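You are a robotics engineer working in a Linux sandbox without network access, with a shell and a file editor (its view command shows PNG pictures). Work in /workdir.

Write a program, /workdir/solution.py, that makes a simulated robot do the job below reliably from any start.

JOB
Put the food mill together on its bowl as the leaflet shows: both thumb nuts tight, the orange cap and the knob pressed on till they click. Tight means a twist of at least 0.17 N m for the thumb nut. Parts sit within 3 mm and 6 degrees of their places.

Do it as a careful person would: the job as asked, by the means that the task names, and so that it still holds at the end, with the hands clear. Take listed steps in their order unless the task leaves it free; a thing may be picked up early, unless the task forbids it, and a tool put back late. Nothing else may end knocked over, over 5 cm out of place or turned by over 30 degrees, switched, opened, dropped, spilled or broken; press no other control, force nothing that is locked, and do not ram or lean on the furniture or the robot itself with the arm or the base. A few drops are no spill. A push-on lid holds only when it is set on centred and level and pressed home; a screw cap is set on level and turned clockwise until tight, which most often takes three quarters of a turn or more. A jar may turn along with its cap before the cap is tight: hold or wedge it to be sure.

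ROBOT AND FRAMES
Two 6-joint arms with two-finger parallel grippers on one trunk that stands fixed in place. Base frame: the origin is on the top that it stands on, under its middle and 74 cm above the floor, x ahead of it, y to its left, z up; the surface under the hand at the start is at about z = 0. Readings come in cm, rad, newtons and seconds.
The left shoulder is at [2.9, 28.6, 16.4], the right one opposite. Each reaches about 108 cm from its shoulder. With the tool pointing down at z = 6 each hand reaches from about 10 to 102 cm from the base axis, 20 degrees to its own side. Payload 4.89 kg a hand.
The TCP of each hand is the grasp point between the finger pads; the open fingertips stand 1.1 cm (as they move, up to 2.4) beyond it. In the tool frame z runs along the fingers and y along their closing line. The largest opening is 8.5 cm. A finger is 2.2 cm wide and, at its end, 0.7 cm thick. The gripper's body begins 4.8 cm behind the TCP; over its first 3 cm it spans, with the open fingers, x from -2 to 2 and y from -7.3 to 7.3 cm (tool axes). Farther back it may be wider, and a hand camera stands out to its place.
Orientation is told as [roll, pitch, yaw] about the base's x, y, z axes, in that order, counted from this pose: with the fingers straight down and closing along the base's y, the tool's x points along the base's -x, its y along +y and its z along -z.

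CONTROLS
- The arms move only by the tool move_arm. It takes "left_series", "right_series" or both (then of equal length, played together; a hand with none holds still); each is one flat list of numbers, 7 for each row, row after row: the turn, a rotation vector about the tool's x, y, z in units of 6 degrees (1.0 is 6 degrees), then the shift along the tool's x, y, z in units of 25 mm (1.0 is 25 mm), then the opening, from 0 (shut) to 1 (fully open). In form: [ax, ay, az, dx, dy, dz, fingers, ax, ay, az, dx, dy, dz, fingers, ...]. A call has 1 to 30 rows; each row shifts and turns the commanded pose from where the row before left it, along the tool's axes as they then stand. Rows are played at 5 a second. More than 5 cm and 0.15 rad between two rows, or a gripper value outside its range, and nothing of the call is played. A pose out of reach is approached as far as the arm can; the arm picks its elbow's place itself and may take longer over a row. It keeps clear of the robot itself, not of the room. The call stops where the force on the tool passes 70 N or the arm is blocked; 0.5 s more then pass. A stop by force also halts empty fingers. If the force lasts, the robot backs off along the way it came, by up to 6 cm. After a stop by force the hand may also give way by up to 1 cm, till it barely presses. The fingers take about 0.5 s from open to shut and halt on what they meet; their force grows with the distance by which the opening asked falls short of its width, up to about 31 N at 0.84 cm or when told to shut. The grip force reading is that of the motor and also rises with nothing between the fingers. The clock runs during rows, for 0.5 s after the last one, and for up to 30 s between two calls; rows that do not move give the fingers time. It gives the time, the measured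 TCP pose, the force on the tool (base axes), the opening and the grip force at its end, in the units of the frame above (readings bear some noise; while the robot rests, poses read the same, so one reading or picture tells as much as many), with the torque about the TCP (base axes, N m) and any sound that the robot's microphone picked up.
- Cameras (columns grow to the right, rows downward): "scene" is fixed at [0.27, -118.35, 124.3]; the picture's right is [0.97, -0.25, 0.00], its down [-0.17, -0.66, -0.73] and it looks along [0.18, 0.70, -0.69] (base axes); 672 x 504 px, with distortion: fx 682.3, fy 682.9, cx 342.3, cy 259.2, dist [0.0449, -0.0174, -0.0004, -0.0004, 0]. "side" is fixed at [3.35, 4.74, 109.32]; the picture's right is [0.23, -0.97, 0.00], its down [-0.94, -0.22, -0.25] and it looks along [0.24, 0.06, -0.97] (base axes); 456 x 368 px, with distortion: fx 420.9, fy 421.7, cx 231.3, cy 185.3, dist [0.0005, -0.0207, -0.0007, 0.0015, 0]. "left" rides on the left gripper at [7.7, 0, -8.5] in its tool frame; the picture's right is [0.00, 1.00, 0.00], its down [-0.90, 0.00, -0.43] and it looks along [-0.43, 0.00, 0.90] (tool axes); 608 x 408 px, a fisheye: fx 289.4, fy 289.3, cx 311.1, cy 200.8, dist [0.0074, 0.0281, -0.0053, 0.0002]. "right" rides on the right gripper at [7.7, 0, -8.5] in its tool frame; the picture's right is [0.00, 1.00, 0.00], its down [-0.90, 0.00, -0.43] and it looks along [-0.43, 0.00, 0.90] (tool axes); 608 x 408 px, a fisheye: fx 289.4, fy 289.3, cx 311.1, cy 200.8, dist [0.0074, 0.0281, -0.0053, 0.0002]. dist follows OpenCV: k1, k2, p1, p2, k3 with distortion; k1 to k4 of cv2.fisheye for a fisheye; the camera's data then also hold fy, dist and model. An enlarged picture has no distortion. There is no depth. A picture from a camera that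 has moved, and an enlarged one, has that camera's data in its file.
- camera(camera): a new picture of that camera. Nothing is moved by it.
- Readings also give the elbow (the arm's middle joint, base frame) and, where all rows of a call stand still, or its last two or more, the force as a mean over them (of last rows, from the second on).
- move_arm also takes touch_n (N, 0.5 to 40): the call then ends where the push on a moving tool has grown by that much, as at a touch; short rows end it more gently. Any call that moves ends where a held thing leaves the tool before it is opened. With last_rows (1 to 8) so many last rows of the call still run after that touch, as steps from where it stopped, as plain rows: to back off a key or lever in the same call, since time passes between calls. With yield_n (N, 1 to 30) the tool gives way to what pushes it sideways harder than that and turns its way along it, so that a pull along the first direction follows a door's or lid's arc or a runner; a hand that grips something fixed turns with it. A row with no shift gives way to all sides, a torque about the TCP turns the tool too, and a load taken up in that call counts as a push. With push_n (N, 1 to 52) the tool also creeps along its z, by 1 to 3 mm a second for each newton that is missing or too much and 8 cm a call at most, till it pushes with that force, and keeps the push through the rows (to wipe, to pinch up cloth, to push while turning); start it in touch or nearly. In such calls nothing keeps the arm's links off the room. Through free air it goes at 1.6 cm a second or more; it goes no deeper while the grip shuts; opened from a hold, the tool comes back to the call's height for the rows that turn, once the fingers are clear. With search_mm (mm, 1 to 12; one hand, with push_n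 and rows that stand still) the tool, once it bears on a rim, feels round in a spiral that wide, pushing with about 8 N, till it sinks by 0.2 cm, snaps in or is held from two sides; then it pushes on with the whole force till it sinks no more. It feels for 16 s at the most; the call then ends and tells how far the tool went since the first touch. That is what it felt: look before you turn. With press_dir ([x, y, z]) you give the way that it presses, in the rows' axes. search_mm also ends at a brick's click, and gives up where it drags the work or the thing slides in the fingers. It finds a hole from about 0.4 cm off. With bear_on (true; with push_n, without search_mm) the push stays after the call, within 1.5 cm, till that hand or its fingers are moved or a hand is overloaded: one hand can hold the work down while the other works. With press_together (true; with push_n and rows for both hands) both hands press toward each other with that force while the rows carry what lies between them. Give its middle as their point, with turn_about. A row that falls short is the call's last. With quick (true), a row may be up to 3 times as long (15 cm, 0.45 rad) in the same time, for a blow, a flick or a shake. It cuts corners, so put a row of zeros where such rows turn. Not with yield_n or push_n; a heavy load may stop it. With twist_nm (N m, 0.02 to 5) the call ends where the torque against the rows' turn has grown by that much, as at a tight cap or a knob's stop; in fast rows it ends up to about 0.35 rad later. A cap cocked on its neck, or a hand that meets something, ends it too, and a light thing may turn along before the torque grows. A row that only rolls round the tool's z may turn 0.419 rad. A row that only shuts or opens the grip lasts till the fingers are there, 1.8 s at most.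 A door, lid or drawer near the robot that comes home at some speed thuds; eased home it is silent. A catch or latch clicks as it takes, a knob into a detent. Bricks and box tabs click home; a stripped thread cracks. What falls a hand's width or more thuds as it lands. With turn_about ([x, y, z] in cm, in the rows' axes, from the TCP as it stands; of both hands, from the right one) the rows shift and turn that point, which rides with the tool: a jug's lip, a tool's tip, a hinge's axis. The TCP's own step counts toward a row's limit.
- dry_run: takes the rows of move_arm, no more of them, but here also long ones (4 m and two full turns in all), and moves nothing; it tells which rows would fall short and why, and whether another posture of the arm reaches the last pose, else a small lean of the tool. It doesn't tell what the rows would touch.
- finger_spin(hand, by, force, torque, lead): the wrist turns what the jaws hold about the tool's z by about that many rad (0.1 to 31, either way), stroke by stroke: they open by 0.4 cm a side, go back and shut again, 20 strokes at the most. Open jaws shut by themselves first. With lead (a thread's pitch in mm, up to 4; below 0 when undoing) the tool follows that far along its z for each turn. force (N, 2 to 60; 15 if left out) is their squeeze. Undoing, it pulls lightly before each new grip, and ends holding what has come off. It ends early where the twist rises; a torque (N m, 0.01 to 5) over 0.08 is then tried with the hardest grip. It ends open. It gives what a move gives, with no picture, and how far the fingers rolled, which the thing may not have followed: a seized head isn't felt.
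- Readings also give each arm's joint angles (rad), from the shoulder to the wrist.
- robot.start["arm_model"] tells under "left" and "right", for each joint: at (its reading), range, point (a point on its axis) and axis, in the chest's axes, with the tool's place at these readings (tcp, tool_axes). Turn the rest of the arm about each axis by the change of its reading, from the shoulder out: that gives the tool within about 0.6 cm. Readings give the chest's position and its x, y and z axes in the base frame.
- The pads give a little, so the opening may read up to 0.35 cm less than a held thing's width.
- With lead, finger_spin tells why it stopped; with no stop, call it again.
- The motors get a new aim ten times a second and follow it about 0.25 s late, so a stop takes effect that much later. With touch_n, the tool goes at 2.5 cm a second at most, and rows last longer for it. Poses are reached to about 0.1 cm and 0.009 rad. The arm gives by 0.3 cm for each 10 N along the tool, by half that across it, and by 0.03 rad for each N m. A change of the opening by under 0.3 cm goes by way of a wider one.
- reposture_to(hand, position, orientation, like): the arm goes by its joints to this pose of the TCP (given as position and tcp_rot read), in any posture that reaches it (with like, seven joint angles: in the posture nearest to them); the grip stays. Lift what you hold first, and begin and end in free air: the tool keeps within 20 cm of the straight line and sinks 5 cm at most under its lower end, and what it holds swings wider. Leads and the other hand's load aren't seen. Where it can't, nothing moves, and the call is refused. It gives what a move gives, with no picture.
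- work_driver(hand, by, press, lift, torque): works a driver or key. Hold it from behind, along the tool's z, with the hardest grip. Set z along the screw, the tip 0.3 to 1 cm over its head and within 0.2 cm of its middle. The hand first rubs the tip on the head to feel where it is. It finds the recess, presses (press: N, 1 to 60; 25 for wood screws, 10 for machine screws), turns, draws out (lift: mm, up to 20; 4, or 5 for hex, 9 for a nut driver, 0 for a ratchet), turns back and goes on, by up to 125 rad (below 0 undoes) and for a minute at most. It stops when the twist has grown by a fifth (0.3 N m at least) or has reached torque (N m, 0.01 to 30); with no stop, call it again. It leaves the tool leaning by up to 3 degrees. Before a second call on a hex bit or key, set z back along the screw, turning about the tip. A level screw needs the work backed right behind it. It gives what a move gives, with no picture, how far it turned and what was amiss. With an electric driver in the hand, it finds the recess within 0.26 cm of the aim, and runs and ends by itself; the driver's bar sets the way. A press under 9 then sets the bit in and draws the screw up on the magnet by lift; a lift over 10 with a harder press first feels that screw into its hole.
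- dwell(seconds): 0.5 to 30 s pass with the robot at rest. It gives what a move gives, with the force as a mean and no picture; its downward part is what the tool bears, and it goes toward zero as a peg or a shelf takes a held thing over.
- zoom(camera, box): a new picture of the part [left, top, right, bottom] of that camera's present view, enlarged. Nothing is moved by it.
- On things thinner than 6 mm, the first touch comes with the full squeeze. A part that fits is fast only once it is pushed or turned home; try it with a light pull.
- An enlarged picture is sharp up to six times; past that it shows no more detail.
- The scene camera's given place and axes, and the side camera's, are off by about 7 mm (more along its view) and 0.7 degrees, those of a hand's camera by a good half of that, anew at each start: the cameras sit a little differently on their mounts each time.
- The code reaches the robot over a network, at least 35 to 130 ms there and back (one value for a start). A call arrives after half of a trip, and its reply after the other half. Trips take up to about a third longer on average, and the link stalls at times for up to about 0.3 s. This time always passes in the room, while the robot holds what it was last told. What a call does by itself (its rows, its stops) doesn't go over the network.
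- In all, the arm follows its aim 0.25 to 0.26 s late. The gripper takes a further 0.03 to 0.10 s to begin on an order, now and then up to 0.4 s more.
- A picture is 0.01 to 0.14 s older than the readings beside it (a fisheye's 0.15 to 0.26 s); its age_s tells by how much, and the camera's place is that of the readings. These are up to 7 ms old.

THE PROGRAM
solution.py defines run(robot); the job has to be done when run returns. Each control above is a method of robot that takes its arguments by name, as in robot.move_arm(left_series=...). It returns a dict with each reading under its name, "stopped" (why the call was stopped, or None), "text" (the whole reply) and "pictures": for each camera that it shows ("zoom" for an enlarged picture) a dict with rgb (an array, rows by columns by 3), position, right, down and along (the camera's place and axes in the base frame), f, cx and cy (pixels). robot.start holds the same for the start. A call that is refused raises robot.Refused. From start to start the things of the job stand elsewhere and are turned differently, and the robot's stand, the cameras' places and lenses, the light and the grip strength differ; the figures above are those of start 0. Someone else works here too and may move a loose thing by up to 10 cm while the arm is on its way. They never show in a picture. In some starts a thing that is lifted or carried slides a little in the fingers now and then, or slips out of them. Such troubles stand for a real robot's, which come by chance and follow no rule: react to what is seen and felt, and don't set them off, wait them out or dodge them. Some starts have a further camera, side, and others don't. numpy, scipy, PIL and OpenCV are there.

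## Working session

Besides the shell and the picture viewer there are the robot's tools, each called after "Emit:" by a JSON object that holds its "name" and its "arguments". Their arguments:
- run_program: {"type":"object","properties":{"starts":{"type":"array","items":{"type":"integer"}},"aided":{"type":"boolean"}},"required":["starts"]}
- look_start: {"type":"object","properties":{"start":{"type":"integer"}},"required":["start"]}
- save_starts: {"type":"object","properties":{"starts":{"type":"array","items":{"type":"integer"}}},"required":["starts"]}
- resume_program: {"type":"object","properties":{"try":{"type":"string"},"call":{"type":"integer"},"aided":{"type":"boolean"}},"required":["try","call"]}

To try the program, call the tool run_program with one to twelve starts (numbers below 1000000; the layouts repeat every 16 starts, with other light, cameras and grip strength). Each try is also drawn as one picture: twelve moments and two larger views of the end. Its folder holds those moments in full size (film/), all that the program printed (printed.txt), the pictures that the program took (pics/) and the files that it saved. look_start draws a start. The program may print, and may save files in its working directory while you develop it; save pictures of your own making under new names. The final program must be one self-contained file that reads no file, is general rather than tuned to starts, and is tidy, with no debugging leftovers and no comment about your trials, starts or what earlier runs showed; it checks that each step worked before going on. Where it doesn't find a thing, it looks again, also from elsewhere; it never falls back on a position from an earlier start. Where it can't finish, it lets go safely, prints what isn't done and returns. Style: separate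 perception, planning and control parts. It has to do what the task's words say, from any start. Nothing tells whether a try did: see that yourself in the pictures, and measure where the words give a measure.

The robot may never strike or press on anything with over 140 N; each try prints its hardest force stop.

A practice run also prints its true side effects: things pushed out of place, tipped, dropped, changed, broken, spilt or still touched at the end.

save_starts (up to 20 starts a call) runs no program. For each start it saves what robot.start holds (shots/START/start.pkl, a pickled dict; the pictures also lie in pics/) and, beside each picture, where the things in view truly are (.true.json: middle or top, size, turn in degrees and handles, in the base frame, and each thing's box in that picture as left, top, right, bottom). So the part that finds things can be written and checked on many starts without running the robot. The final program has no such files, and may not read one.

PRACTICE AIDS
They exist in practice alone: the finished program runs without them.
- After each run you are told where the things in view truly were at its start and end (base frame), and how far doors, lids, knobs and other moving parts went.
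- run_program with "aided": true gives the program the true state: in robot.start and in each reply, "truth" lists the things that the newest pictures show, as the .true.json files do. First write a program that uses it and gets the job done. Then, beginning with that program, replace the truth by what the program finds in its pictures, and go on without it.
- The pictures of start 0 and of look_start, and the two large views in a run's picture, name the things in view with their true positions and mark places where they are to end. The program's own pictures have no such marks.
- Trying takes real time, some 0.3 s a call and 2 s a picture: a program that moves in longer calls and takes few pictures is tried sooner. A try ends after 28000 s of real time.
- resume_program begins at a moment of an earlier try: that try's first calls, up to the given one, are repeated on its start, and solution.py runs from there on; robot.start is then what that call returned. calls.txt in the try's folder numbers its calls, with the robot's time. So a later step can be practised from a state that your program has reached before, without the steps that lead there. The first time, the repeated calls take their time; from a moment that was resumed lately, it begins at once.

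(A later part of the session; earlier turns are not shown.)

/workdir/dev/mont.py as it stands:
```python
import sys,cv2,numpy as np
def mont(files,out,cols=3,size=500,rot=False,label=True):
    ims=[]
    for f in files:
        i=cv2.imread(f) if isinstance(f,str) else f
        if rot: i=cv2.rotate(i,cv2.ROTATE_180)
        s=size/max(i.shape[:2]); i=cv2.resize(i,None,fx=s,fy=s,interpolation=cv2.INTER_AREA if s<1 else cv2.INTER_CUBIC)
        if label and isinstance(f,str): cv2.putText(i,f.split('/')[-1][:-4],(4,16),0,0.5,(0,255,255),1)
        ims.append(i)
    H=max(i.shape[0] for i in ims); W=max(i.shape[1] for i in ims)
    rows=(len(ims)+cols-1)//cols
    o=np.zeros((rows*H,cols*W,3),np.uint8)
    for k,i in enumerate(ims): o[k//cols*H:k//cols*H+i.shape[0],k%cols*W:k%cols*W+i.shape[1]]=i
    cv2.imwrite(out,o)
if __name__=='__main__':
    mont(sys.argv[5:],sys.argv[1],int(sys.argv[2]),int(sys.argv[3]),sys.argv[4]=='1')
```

View /workdir/v/a.png

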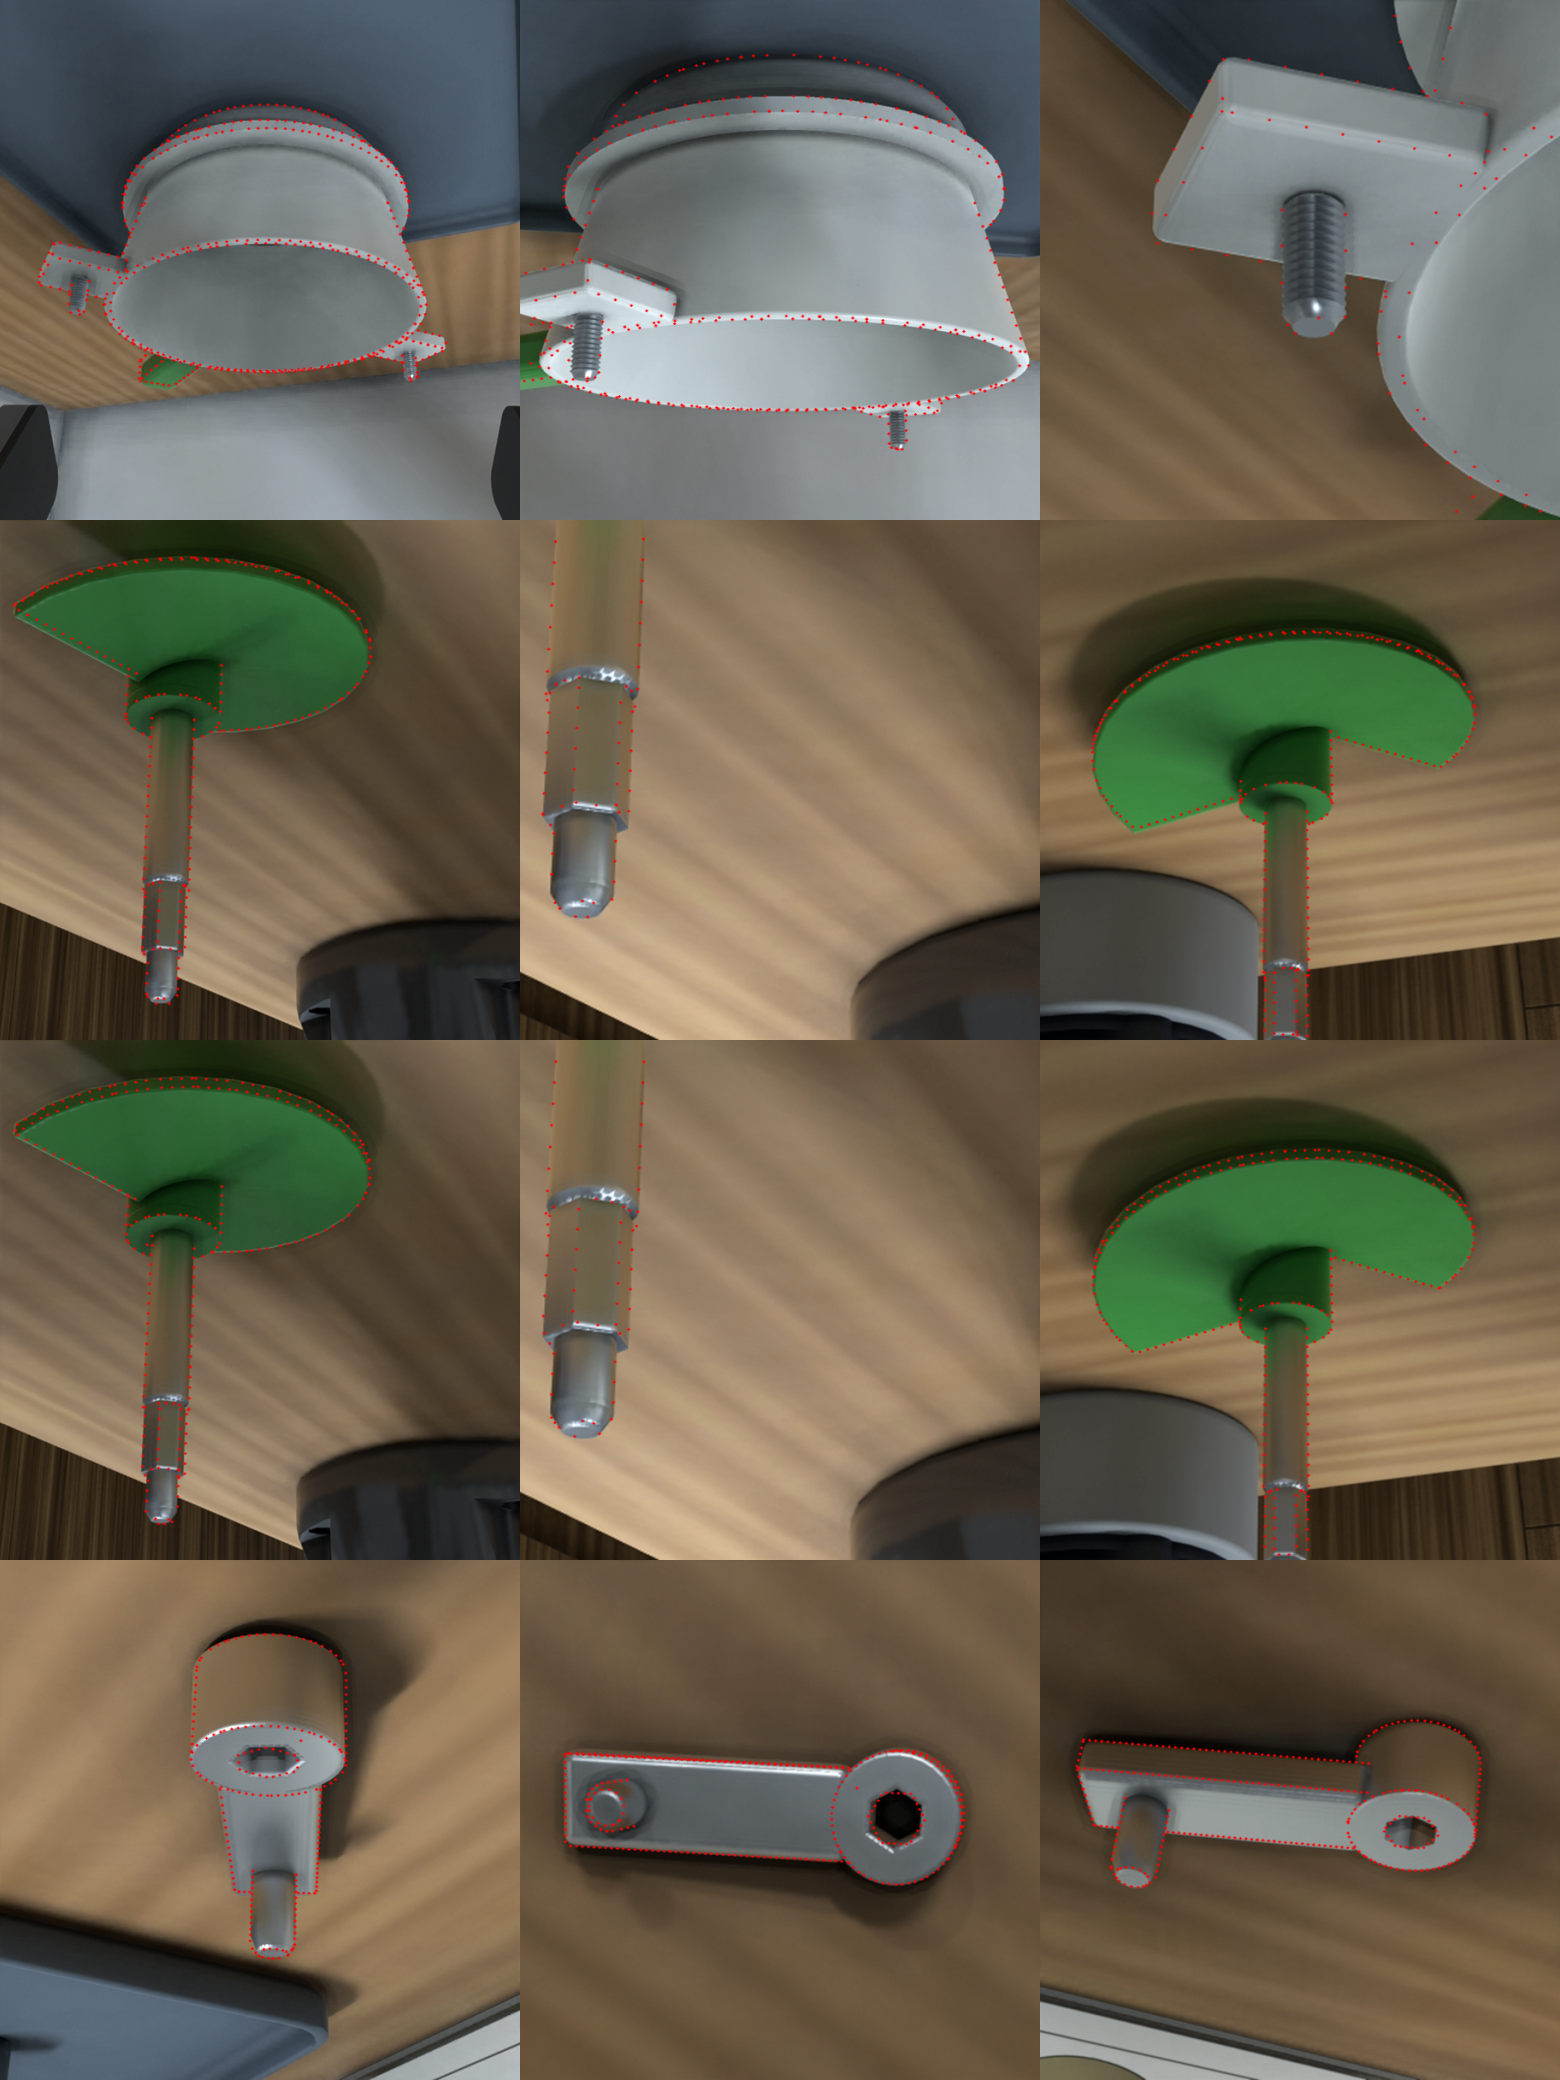

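```bash
cd /workdir && ls . dev src runs v | head -150 && cat src/s1_geom.py
```

```text
.:
dev
pics
runs
shots
solution.py
src
start0
v

dev:
ba1.py
base.py
e1.py
e2.py
e3.py
e4.py
e5.py
f1.py
f2.py
fitdims.py
mont.py
rect.py
right0.npy
room.py
shots.py

runs:
002_start0
003_start0
004_start0
006_start0
007_start0

src:
s1_geom.py
s2_see.py

v:
a.png
b.png
scene0.png
scene1.png
"""Assembles the food mill on its bowl, as the leaflet shows.

Lengths are in cm, angles in rad, and a pose is a 4 x 4 matrix in the base frame.
The file has five parts: geometry, perception, planning, control and the job.
"""
import itertools
from dataclasses import dataclass

import cv2
import numpy as np
from scipy.optimize import least_squares
from scipy.spatial import cKDTree
from scipy.spatial.transform import Rotation


class Trouble(Exception):
    """A step did not work out."""


# =============================================================================
# Geometry: poses, meshes and the parts of the mill
# =============================================================================

UP = np.array([0.0, 0.0, 1.0])


def pose(position=(0, 0, 0), rotation=None):
    matrix = np.eye(4)
    matrix[:3, 3] = position
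    if rotation is not None:
        matrix[:3, :3] = rotation
    return matrix


def shift(x=0.0, y=0.0, z=0.0):
    return pose((x, y, z))


def turn(x=0.0, y=0.0, z=0.0):
    """The pose that turns by the rotation vector (x, y, z)."""
    return pose(rotation=Rotation.from_rotvec([x, y, z]).as_matrix())


def inverse(frame):
    back = frame[:3, :3].T
    return pose(-back @ frame[:3, 3], back)


def apply(frame, points):
    return np.asarray(points, float) @ frame[:3, :3].T + frame[:3, 3]


def turn_vector(frame):
    return Rotation.from_matrix(frame[:3, :3]).as_rotvec()


def unit(vectors):
    return vectors / np.maximum(np.linalg.norm(vectors, axis=-1, keepdims=True), 1e-12)


def wrap(angle, period=2 * np.pi):
    return (angle + period / 2) % period - period / 2


def yaw_of(frame):
    return np.arctan2(frame[1, 0], frame[0, 0])


def lean_of(frame):
    return np.arccos(np.clip(frame[2, 2], -1, 1))


def upright(position, yaw=0.0):
    return shift(*position) @ turn(z=yaw)


def lathe(profile, sides=48, x=0.0, phase=0.0):
    """Vertex grid of an (r, z) profile, listed anticlockwise, spun about an upright axis."""
    angle = phase + 2 * np.pi * np.arange(sides) / sides
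    r, z = np.array(profile, float).T[:, :, None]
    return np.stack([x + r * np.cos(angle), r * np.sin(angle), z + 0 * angle], -1)


def rod(radius, foot, top, tip=0.0, **placing):
    """Vertex grid of a cylinder whose upper end may taper."""
    end = [(radius, top - 1.5 * tip), (radius - tip, top)] if tip else [(radius, top)]
    return lathe([(0, foot), (radius, foot), *end, (0, top)], **placing)


def block(xs, ys, zs):
    """Vertex grid of a box, given its three ranges."""
    grid = rod(np.sqrt(0.5), *zs, sides=4, phase=np.pi / 4)
    return grid * [np.ptp(xs), np.ptp(ys), 1] + [np.mean(xs), np.mean(ys), 0]


def screw_blade(radii, span, heights, thickness, steps=24):
    """Vertex grid of a blade that winds round the z axis."""
    sections = []
    for angle, z in zip(np.linspace(*span, steps + 1), np.linspace(*heights, steps + 1)):
        corners = [(radii[0], z - thickness), (radii[0], z), (radii[1], z), (radii[1], z - thickness)]
        sections.append([(r * np.cos(angle), r * np.sin(angle), h) for r, h in corners])
    grid = np.array(sections)
    first, last = (np.broadcast_to(grid[i].mean(0), (1, 4, 3)) for i in (0, -1))
    return np.concatenate([first, grid, last])


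class Mesh:
    """Solids given as vertex grids, with the edges that can show in a picture.

    Marks are the rims of holes in a flat top face, given as closed lines.
    """

    def __init__(self, *grids, marks=()):
        triangles, edges, normals, sharp = [], [], [], []
        for grid in grids:
            beside = np.roll(grid, -1, 1)
            a, b, c, d = grid[:-1], beside[:-1], beside[1:], grid[1:]
            face = unit(np.cross(c - a, d - b))
            triangles += [np.stack(t, -2).reshape(-1, 3, 3) for t in ((a, b, c), (a, c, d))]
            rings = len(face) if np.allclose(grid[0], grid[-1]) else len(face) - 1
            for start, end, axis, count in ((b, c, 1, len(face)), (c, d, 0, rings)):
                other = np.roll(face, -1, axis)
                convex = (np.cross(face, other) * (end - start)).sum(-1) > 0
                edges.append(np.stack([start, end], -2)[:count])
                normals.append(np.stack([face, other], -2)[:count])
                sharp.append((convex & ((face * other).sum(-1) < 0.55))[:count].ravel())
        for line in marks:
            edges.append(np.stack([line, np.roll(line, -1, 0)], 1))
            normals.append(np.broadcast_to(UP, edges[-1].shape))
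            sharp.append(np.ones(len(line), bool))
        self.triangles = np.concatenate(triangles)
        self.edges = np.concatenate([e.reshape(-1, 2, 3) for e in edges])
        self.normals = np.concatenate([n.reshape(-1, 2, 3) for n in normals])
        self.sharp = np.concatenate(sharp)
        self.low, self.high = self.edges.min((0, 1)), self.edges.max((0, 1))
        self.middle = (self.low + self.high) / 2

    def contour(self, eye, spacing):
        """Edge numbers and places along them of evenly spread outline and crease points."""
        facing = np.einsum("ekj,ej->ek", self.normals, eye - self.edges.mean(1)) > 0
        shown = np.flatnonzero((facing[:, 0] != facing[:, 1]) | (facing.all(1) & self.sharp))
        along = self.edges[shown, 1] - self.edges[shown, 0]
        length = np.linalg.norm(np.cross(along, unit(eye - self.edges[shown, 0])), axis=1)
        ends = np.cumsum(length)
        stations = np.arange(spacing / 2, ends[-1], spacing)
        index = np.searchsorted(ends, stations)
        return shown[index], 1 - (ends[index] - stations) / length[index]
```

```bash
cd /workdir && cat src/s2_see.py && cat dev/base.py && cat dev/fitdims.py dev/f1.py dev/f2.py
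```

```text
# =============================================================================
# Perception: cameras, contour fitting, calibration and search
# =============================================================================

CAMERA_AXES = np.array([[0, -0.9022, -0.4313], [1, 0, 0], [0, -0.4313, 0.9022]])
CAMERA_MOUNT = pose((7.7, 0, -8.45), Rotation.from_matrix(CAMERA_AXES).as_matrix())


class View:
    """An enlarged (pinhole) picture with the poses of the tool and camera that took it."""

    def __init__(self, picture, tool, mount):
        self.rgb = np.ascontiguousarray(picture["rgb"])
        self.f = picture["f"]
        self.centre = np.array([picture["cx"], picture["cy"]])
        self.tool = tool
        self.camera = tool @ mount
        self.size = np.array(self.rgb.shape[1::-1])
        self._tones = {}

    @property
    def eye(self):
        return self.camera[:3, 3]

    def project(self, points):
        local = apply(inverse(self.camera), points)
        return self.f * local[..., :2] / np.maximum(local[..., 2:], 1e-3) + self.centre

    def rays(self, pixels):
        flat = (np.asarray(pixels, float) - self.centre) / self.f
        return np.concatenate([flat, np.ones_like(flat[..., :1])], -1) @ self.camera[:3, :3].T

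    def on_level(self, pixels, height):
        rays = self.rays(pixels)
        return self.eye + rays * (height - self.eye[2]) / np.minimum(rays[..., 2:], -1e-6)

    def scale(self, point):
        """Pixels for each cm at that point."""
        return self.f / max(apply(inverse(self.camera), point)[2], 1.0)

    def contains(self, pixels, border=2):
        return ((pixels >= border) & (pixels < self.size - 1 - border)).all(-1)

    def tones(self, blur=1.0):
        """Log brightness, red against blue, and green against both: shadows touch only the first."""
        blur = round(blur * 2) / 2
        if blur not in self._tones:
            smooth = cv2.GaussianBlur(self.rgb.astype(np.float32), (0, 0), blur)
            mix = np.array([[0.3, 0.5, 0.2], [1, 0, -1], [-0.5, 1, -0.5]], np.float32)
            self._tones[blur] = cv2.transform(np.log(smooth + 8), mix)
        return self._tones[blur]

    def sample(self, image, pixels):
        flat = np.asarray(pixels, np.float32).reshape(-1, 2)
        rows = np.pad(flat, ((0, -len(flat) % 1024), (0, 0))).reshape(-1, 1024, 2)
        values = cv2.remap(image, rows, None, cv2.INTER_LINEAR, borderMode=cv2.BORDER_REPLICATE)
        return values.reshape(-1, *image.shape[2:])[:len(flat)].reshape(pixels.shape[:-1] + image.shape[2:])


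def hidden(view, points, triangles, slack=0.015):
    """Which points lie behind one of the triangles (all in the base frame)."""
    corners = apply(inverse(view.camera), triangles)
    local = apply(inverse(view.camera), points)
    a, b, c = corners.transpose(1, 0, 2)
    normal = np.cross(b - a, c - a)
    reach = np.einsum("ij,ij->i", normal, a)
    front = reach < -1e-9
    a, b, c, normal, reach = a[front], b[front], c[front], normal[front], reach[front]
    rays = unit(local)
    inside = np.ones((len(points), len(a)), bool)
    for first, second in ((a, b), (b, c), (c, a)):
        inside &= rays @ unit(np.cross(second, first)).T > 2e-5
    point, face = np.nonzero(inside)
    depth = reach[face] / np.einsum("ij,ij->i", rays[point], normal[face])
    behind = np.zeros(len(points), bool)
    behind[point[depth < np.linalg.norm(local[point], axis=1) - slack]] = True
    return behind


class Outline:
    """The contour points of a mesh that one view shows, in the mesh's own frame."""

    def __init__(self, mesh, frame, view, screens=(), count=400):
        self.view = view
        eye = apply(inverse(frame), view.eye)
        spacing = max(3 / view.scale(apply(frame, mesh.middle)), 6 * np.ptp(mesh.edges) / count)
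        edge, share = mesh.contour(eye, spacing)
        along = mesh.edges[edge, 1] - mesh.edges[edge, 0]
        points = mesh.edges[edge, 0] + share[:, None] * along
        world = apply(frame, points)
        triangles = np.concatenate([apply(frame, mesh.triangles), *screens])
        shown = view.contains(view.project(world), 4) & ~hidden(view, world, triangles)
        self.points, self.edge, self.share = points[shown], edge[shown], share[shown]
        ahead = view.project(apply(frame, self.points + 0.01 * unit(along[shown])))
        self.along = unit(ahead - self.pixels(frame))
        self.across = self.along[:, ::-1] * [1, -1]

    def pixels(self, frame):
        return self.view.project(apply(frame, self.points))

    def find_edges(self, frame, reach, weights, keep=4):
        """Looks across the contour for edges: their offsets in pixels and their strengths."""
        self.anchor = self.pixels(frame)
        offsets = np.arange(-reach - 2, reach + 3)
        pixels = (self.anchor[:, None, None] + offsets[:, None, None] * self.across[:, None, None]
                  + np.array([-2, 0, 2])[:, None] * self.along[:, None, None])
        profile = self.view.sample(self.view.tones(), pixels).mean(2)
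        slope = np.linalg.norm((profile[:, 2:] - profile[:, :-2]) * weights, axis=-1)
        left, middle, right = slope[:, :-2], slope[:, 1:-1], slope[:, 2:]
        peaks = np.where((middle >= left) & (middle > right), middle, 0)
        place = offsets[2:-2] + 0.5 * (left - right) / np.minimum(left - 2 * middle + right, -1e-9)
        best = np.argsort(-peaks, axis=1)[:, :keep]
        strength = np.take_along_axis(peaks, best, 1)
        self.strength = strength ** 2 / (strength ** 2 + 0.07 ** 2)
        self.strength *= np.sqrt(strength / (strength.max(1, keepdims=True, initial=0) + 1e-9))
        self.found = np.where(strength > 0, np.take_along_axis(place, best, 1), 0)

    def offsets(self, frame):
        return ((self.pixels(frame) - self.anchor) * self.across).sum(1)

    def match(self, frame, width):
        """For each point, the miss to its likeliest edge and the weight that this deserves."""
        miss = self.found - self.offsets(frame)[:, None]
        weight = self.strength * np.exp(-0.5 * (miss / width) ** 2)
        best = weight.argmax(1)[:, None]
        return np.take_along_axis(miss, best, 1)[:, 0], np.take_along_axis(weight, best, 1)[:, 0]


def nudged(frame, step, pivot):
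    """The pose after a shift and a small turn about a point, both along the base's axes."""
    return shift(*(pivot + step[:3])) @ turn(*step[3:]) @ shift(*-pivot) @ frame


def fit_pose(mesh, guess, views, spread, weights, reach=0.4, screens=()):
    """Fits a mesh's contours to the edges in the views.

    `spread` holds the guess's uncertainty along and about the base's axes, and `reach` is how
    far the edges are looked for. Returns the pose and the share of the contour that was found.
    """
    pivot = apply(guess, mesh.middle)
    spread = np.asarray(spread, float)
    step = np.zeros(6)
    probes = np.diag([1e-3] * 3 + [1e-4] * 3)
    for span in (reach, reach / 2.5, 0.0):
        frame = nudged(guess, step, pivot)
        outlines = [Outline(mesh, frame, view, screens) for view in views]
        outlines = [o for o in outlines if len(o.points) >= 8]
        if not outlines:
            return guess, 0.0
        windows = [max(5, int(span * o.view.scale(pivot))) for o in outlines]
        slopes = []
        for outline, window in zip(outlines, windows):
            outline.find_edges(frame, window, weights)
            slopes.append(np.stack([outline.offsets(nudged(guess, step + p, pivot)) / p.sum()
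                                    for p in probes], 1))
        for narrowing in (0.7, 0.7, 0.5, 0.5, 0.35, 0.35, 0.3, 0.3):
            frame = nudged(guess, step, pivot)
            normal, pull = np.diag(spread ** -2.0), -step / spread ** 2
            for outline, window, slope in zip(outlines, windows, slopes):
                miss, weight = outline.match(frame, narrowing * window)
                weight = weight * 25 / len(miss)
                normal += slope.T @ (slope * weight[:, None])
                pull += slope.T @ (weight * miss)
            step = step + np.linalg.solve(normal, pull)
    frame = nudged(guess, step, pivot)
    return frame, float(np.concatenate([o.match(frame, 2.0)[1] for o in outlines]).mean())

import numpy as np, cv2, pickle, json
from scipy.spatial.transform import Rotation as Rot
np.set_printoptions(precision=3,suppress=True,linewidth=160)
R0=np.diag([-1.,1.,-1.])
def rpy(r,p,y): return Rot.from_euler('xyz',[r,p,y]).as_matrix()@R0
class Arm:
    def __init__(s,robot,side,st):
        s.r=robot; s.side=side; s.st=st; s.grip=1.0; s.cp=s.p; s.cR=s.R
    @property
    def p(s): return np.array(s.st['last'][s.side+'_position'],float)
    @property
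    def R(s): return rpy(*s.st['last'][s.side+'_tcp_rot'])
    def rows(s,p,R,grip=None,step=4.5,ang=0.14):
        g=s.grip if grip is None else grip
        p0,Ra=s.cp,s.cR
        rv=Rot.from_matrix(Ra.T@R).as_rotvec()
        n=max(1,int(np.ceil(max(np.linalg.norm(p-p0)/step,np.linalg.norm(rv)/ang))))
        out=[];Rc=Ra
        for i in range(n):
            d=Rc.T@((p-p0)/n)
            out+=list(rv/n/np.radians(6))+list(d/2.5)+[g]
            Rc=Rc@Rot.from_rotvec(rv/n).as_matrix()
        s.grip=g
        return [float(x) for x in out]
    def go(s,p,R,grip=None,step=4.5,**k):
        p=np.array(p,float)
        rows=s.rows(p,R,grip,step)
        for i in range(0,len(rows),210):
            r=s.r.move_arm(**{s.side+'_series':rows[i:i+210]},**k)
            s.st['last']=r; extra(r)
            if r['stopped']: print('STOPPED',r['stopped']); s.cp,s.cR=s.p,s.R; return r
        s.cp,s.cR=p,R
        return r
    def err(s): return np.r_[s.p-s.cp,Rot.from_matrix(s.R@s.cR.T).as_rotvec()]
    def dwell(s,t=0.5):
        s.st['last']=s.r.dwell(seconds=t); return s.st['last']
def proj(c,P):
    P=np.atleast_2d(np.array(P,float))-np.array(c['position'])
    x,y,z=P@np.array(c['right']),P@np.array(c['down']),P@np.array(c['along'])
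    a,b=x/z,y/z; m=c.get('model')
    if m=='fisheye':
        r=np.hypot(x,y); t=np.arctan2(r,z); k=c['dist']
        td=t*(1+k[0]*t**2+k[1]*t**4+k[2]*t**6+k[3]*t**8)
        a,b=x/np.maximum(r,1e-9)*td,y/np.maximum(r,1e-9)*td
    elif m=='radial':
        k=c['dist']; r2=a*a+b*b; s=1+k[0]*r2+k[1]*r2**2+k[4]*r2**3
        a,b=a*s+2*k[2]*a*b+k[3]*(r2+2*a*a), b*s+k[2]*(r2+2*b*b)+2*k[3]*a*b
    return np.stack([c['f']*a+c['cx'],c.get('fy',c['f'])*b+c['cy']],1)
CAM0={'f': 289.4, 'cx': 311.1, 'cy': 200.8, 'fy': 289.3, 'dist': [ 0.0074,  0.0281, -0.0053,  0.0002], 'model': 'fisheye'}
def handcam(robot,A):
    c=dict(CAM0)
    R=A.R
    c['position']=A.p+R@np.array([7.7,0,-8.5]); c['right']=R@np.array([0,1.,0]); c['down']=R@np.array([-.9022,0,-.4313]); c['along']=R@np.array([-.4313,0,.9022])
    return c
def zoomat(robot,A,P,rad):
    c=handcam(robot,A); u=proj(c,P)[0]; h=max(8,rad/np.linalg.norm(np.array(P)-c['position'])*c['f'])
    box=[int(max(0,u[0]-h)),int(max(0,u[1]-h)),int(min(607,u[0]+h)),int(min(407,u[1]+h))]
    z=robot.zoom(camera=A.side,box=box)['pictures']['zoom']; z['tcp']=A.p; z['R']=A.R; z['box']=box; z['side']=A.side; z['q']=A.st['last'][A.side+'_joint angles']
    return z
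def save(name,pic):
    pickle.dump(pic,open(name+'.pkl','wb')); cv2.imwrite(name+'.png',pic['rgb'][:,:,::-1])
def lookpose(P,dist,tilt,yaw,off=10):
    R=Rot.from_euler('z',yaw).as_matrix()@rpy(0,-(tilt-np.radians(off)),0)
    d=Rot.from_euler('z',yaw).as_matrix()@np.array([np.sin(tilt),0,-np.cos(tilt)])
    return np.array(P)-d*dist-R@np.array([7.7,0,-8.5]),R

KNOWN=set(['stopped','text','time','chest position','chest axes','truth','pictures']+[h+k for h in('left','right') for k in('_position','_tcp_rot','_wrist_force','_wrist_torque','_gripper_width','_finger_force','_joint angles','_elbow'," joints allow a turn about the tool's z of")])
def extra(r):
    e={k:v for k,v in r.items() if k not in KNOWN}
    if e: print('   EXTRA',e)
import sys; sys.path.insert(0,'/workdir/dev')
exec(open('/workdir/src/s1_geom.py').read()); exec(open('/workdir/src/s2_see.py').read())
import pickle
from mont import mont
np.set_printoptions(precision=3,suppress=True,linewidth=160)
MOUNT={'left':CAMERA_MOUNT@pose([-0.068,0.292,-0.233],Rotation.from_rotvec(np.radians([0.408,-0.306,-0.136])).as_matrix()),'right':CAMERA_MOUNT}
try: MOUNT['right']=np.load('/workdir/dev/right0.npy')
except: pass
def load(f,side='left'):
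    p=pickle.load(open('/workdir/runs/'+f+'.pkl','rb')); side=p.get('side',side)
    Rt=Rotation.from_matrix(np.c_[p['right'],p['down'],p['along']]).as_matrix()@CAMERA_MOUNT[:3,:3].T
    t=p['tcp'] if 'tcp' in p else p['position']-Rt@CAMERA_MOUNT[:3,3]+([0.045,-0.055,0.02] if side=='left' else 0)
    return View(p,pose(t,Rt),MOUNT[side])
def draw(mesh,frame,view,screens=(),im=None,col=(0,0,255)):
    if im is None: im=np.clip(view.rgb[:,:,::-1]*1.2,0,255).astype(np.uint8).copy()
    o=Outline(mesh,frame,view,screens)
    for u in o.pixels(frame): cv2.circle(im,(int(round(u[0]*8)),int(round(u[1]*8))),8,col,-1,cv2.LINE_AA,3)
    return im
def fitshape(fn,par,frame,views,free,W=(1,2,2),spread=(1,1,1e-3,1e-4,1e-4,.2),reach=0.5):
    par=dict(par); spread=np.array(spread); 
    frame,q=fit_pose(fn(**par),frame,views,spread,W,reach)
    for win in (16,12,8,6,5,5):
        m=fn(**par); outs=[Outline(m,frame,v) for v in views]; piv=apply(frame,m.middle)
        for o in outs: o.find_edges(frame,win,W)
        def setp(x):
            p=dict(par); p.update({k:par[k]+d for k,d in zip(free,x[6:])}); mm=fn(**p)
            for o in outs: o.points=mm.edges[o.edge,0]+o.share[:,None]*(mm.edges[o.edge,1]-mm.edges[o.edge,0])
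            return nudged(frame,x[:6],piv),p
        n=6+len(free); J=[]
        for i in range(n):
            x=np.zeros(n); x[i]=1e-4; f,_=setp(x); J.append(np.concatenate([o.offsets(f) for o in outs])/1e-4)
        J=np.array(J).T; x=np.zeros(n); S=np.r_[spread,[0.3]*len(free)]
        for w in (.7,.7,.5,.5,.35,.35):
            f,_=setp(x); ms=[o.match(f,w*win) for o in outs]; r=np.concatenate([a for a,b in ms]); ww=np.concatenate([b for a,b in ms])
            x=x+np.linalg.solve(J.T@(J*ww[:,None])+np.diag(S**-2.),J.T@(ww*r)-x/S**2)
        frame,par=setp(x)
    print(fn.__name__,{k:round(float(v),3) for k,v in par.items()},frame[:3,3],np.degrees(turn_vector(frame)),'q',ww.mean().round(2))
    return [draw(fn(**par),frame,v) for v in views]
if __name__=='__main__':
    from scipy.spatial import cKDTree
    def holes(pic):
        g=cv2.cvtColor(pic,cv2.COLOR_RGB2GRAY).astype(np.float32)+5
        bg=cv2.morphologyEx(cv2.GaussianBlur(g,(0,0),1),cv2.MORPH_CLOSE,cv2.getStructuringElement(cv2.MORPH_ELLIPSE,(21,21)))
        n,lab,st,ce=cv2.connectedComponentsWithStats((1-g/bg>0.3).astype(np.uint8))
        return ce[(st[:,4]>15)&(st[:,4]<220)&(st[:,4]>0.6*st[:,2]*st[:,3])]
    cnt=[15,21,28,34,40,46,53,59]
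    pat=1.012*np.array([[(1.064+0.4366*k)*np.cos(2*np.pi*j/n),(1.064+0.4366*k)*np.sin(2*np.pi*j/n),0] for k,n in enumerate(cnt) for j in range(n)])
    tree=cKDTree(pat[:,:2]); MOUNT['right']=CAMERA_MOUNT
    vs=[load(f'007_start0/sv{k:02d}') for k in range(5)]
    for v in vs:
        u=holes(v.rgb); Q=v.on_level(u,0.71)[:,:2]; c=Q.mean(0)
        for it in range(5):
            r=np.linalg.norm(Q-c,axis=1); o=(r>3.9)&(r<4.5)
            s=least_squares(lambda x:np.linalg.norm(Q[o]-x[:2],axis=1)-x[2],[*c,4.1],loss='soft_l1',f_scale=.02).x; c=s[:2]
        d,i=tree.query((Q-c)@turn(z=-np.pi/2)[:2,:2]*4.17/s[2]); k=d<0.15; v.X=pat[i[k]]; v.u=u[k]; print(k.sum())
    def res(x):
        out=[]
        for v in vs:
            v.camera=v.tool@CAMERA_MOUNT@shift(*x[:3])@turn(*x[3:6]); out.append(v.project(apply(upright(x[6:9],x[9]),v.X))-v.u)
        return np.concatenate(out).ravel()
    s=least_squares(res,[0,0,0,0,0,0,35.6,24.8,.71,-np.pi/2],loss='soft_l1',x_scale='jac'); print(s.x,s.fun.std())
    np.save('/workdir/dev/right0.npy',CAMERA_MOUNT@shift(*s.x[:3])@turn(*s.x[3:6]))
from fitdims import *
def hopper(R=6.5,Ri=6.25,H=6.8,Rf=6.3,zf0=1.2,zf1=1.6,Rw=5.45,Rs=5.3,Rl=4.4,zl=1.2,Ri2=5.1,e=9.0,ew=1.2,ez=0.55,sx=7.6,sh=8.3,hw=1.05,hz0=4.6,hz1=6.0,hl=13.7):
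    body=lathe([(Rs-.3,0),(Rs,0),(Rs+.1,zf0),(Rf,zf0),(Rf,zf1),(Rw,zf1),(R,H),(Ri,H),(Ri2,zl),(Rl,zl),(Rl,zl-.3),(Rs-.3,zl-.3),(Rs-.3,0)])
    return Mesh(body,block((6.35,e),(-ew,ew),(H-ez,H-.001)),block((-e,-6.35),(-ew,ew),(H-ez,H-.001)),rod(.3,H,sh,.1,sides=16,x=sx),rod(.3,H,sh,.1,sides=16,x=-sx),block((-hw,hw),(-hl,-6.2),(hz0,hz1)))
import inspect
def dflt(f): return {k:v.default for k,v in inspect.signature(f).parameters.items()}
def run(f,frame,views,fixed=(),**k):
    p=dflt(f); return fitshape(f,p,frame,views,[a for a in p if a not in fixed],**k)
if __name__=='__main__':
    vs=[load(f'007_start0/hop{k}') for k in range(5)]+[load(f'003_start0/mill_hopper{k}') for k in range(2)]
    ims=run(hopper,upright([40.1,41.9,0.4],np.radians(130.7)),vs)
    def bowl(R=6.05,Ri=5.7,H=7.0,Rb=4.6,Rm=6.0,zm=3.8,Rib=4.4,zb=0.4,Hi=6.8):
        return Mesh(lathe([(0,0),(Rb,0),(Rm,zm),(R,H),(Ri,Hi),(Rm-.35,zm),(Rib,zb),(0,zb)]))
    ims+=run(bowl,upright([27.5,8.9,0]),[load(f'003_start0/puree_bowl{k}') for k in range(2)])
    mont(ims,'/workdir/v/a.png',3,600)
from f1 import *
def hopper(R=6.6,Ri=6.35,H=7.0,Rf=6.33,zf0=1.8,zf1=2.2,Rw=5.45,Rs=5.2,Rl=4.36,zl=0.5,e=9.0,ew=1.2,ez=0.6,sx=7.7,sh=8.35,hw=1.07,hz0=4.6,hz1=6.0,hl=13.5):
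    body=lathe([(Rl,0),(Rs,0),(Rs+.3,zf0),(Rf,zf0),(Rf,zf1),(Rw,zf1),(R,H),(Ri,H),(5.0,zl),(Rl,zl),(Rl,0)])
    return Mesh(body,block((6.42,e),(-ew,ew),(H-ez,H-.025)),block((-e,-6.42),(-ew,ew),(H-ez,H-.025)),rod(.3,H-.1,sh,.1,sides=16,x=sx),rod(.3,H-.1,sh,.1,sides=16,x=-sx),block((-hw,hw),(-hl,-6.2),(hz0,hz1)))
ims=[]
vs=[load(f'007_start0/hop{k}') for k in range(5)]+[load(f'003_start0/mill_hopper{k}') for k in range(2)]
ims+=run(hopper,upright([40.22,42.18,0.4],np.radians(130.6)),vs,fixed=('Ri','zf1','Rw','hz0'))[1:4]
def paddle(R=4.6,a0=60,a1=300,z0=2.2,z1=0.3,t=0.2,rh=1.05,zh=2.7,rs=0.45,zs=6.85,rx=0.46,zx=8.4,rt=0.3,zt=9.4,ph=0.0):
    return Mesh(screw_blade((0.9,R),np.radians([a0,a1]),(z0,z1),t),rod(rh,0,zh,sides=24),rod(rs,1,zs,sides=16),rod(rx,zs-.1,zx,sides=6,phase=ph),rod(rt,zx-.1,zt,0.1,sides=16))
vs=[load(f'007_start0/pad{k}') for k in range(5)]+[load(f'003_start0/mill_paddle{k}','right') for k in range(2)]
import sys
for z0,z1 in((2.2,0.3),(0.3,2.2)):
    p=dflt(paddle); p.update(z0=z0,z1=z1)
    o=fitshape(paddle,p,upright([11.21,-10.5,0],np.radians(161)),vs,[a for a in p if a not in('a0',)],W=(.6,2,3),spread=(1,1,1e-3,.01,.01,.2))
    ims+=[o[i] for i in (1,2,3)]
def crank(rh=1.15,H=1.5,rx=0.5,aw=0.8,az0=0.7,az1=1.475,L=5.55,px=4.8,pr=0.35,ph=2.8):
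    return Mesh(rod(rh,0,H,sides=32),block((0.7,L),(-aw,aw),(az0,az1)),rod(pr,1.2,ph,0.1,sides=16,x=px),marks=[lathe([(rx,H)],sides=6)[0]])
vs=[load(f'007_start0/crank{k}') for k in range(2)]+[load(f'004_start0/mill_crank{k}','right') for k in range(2)]
ims+=run(crank,upright([41.5,3.7,0.13],np.radians(-59))@turn(y=np.radians(7)),vs,spread=(1,1,.02,.01,.01,.2))[1:]
mont(ims,'/workdir/v/a.png',3,520)
```

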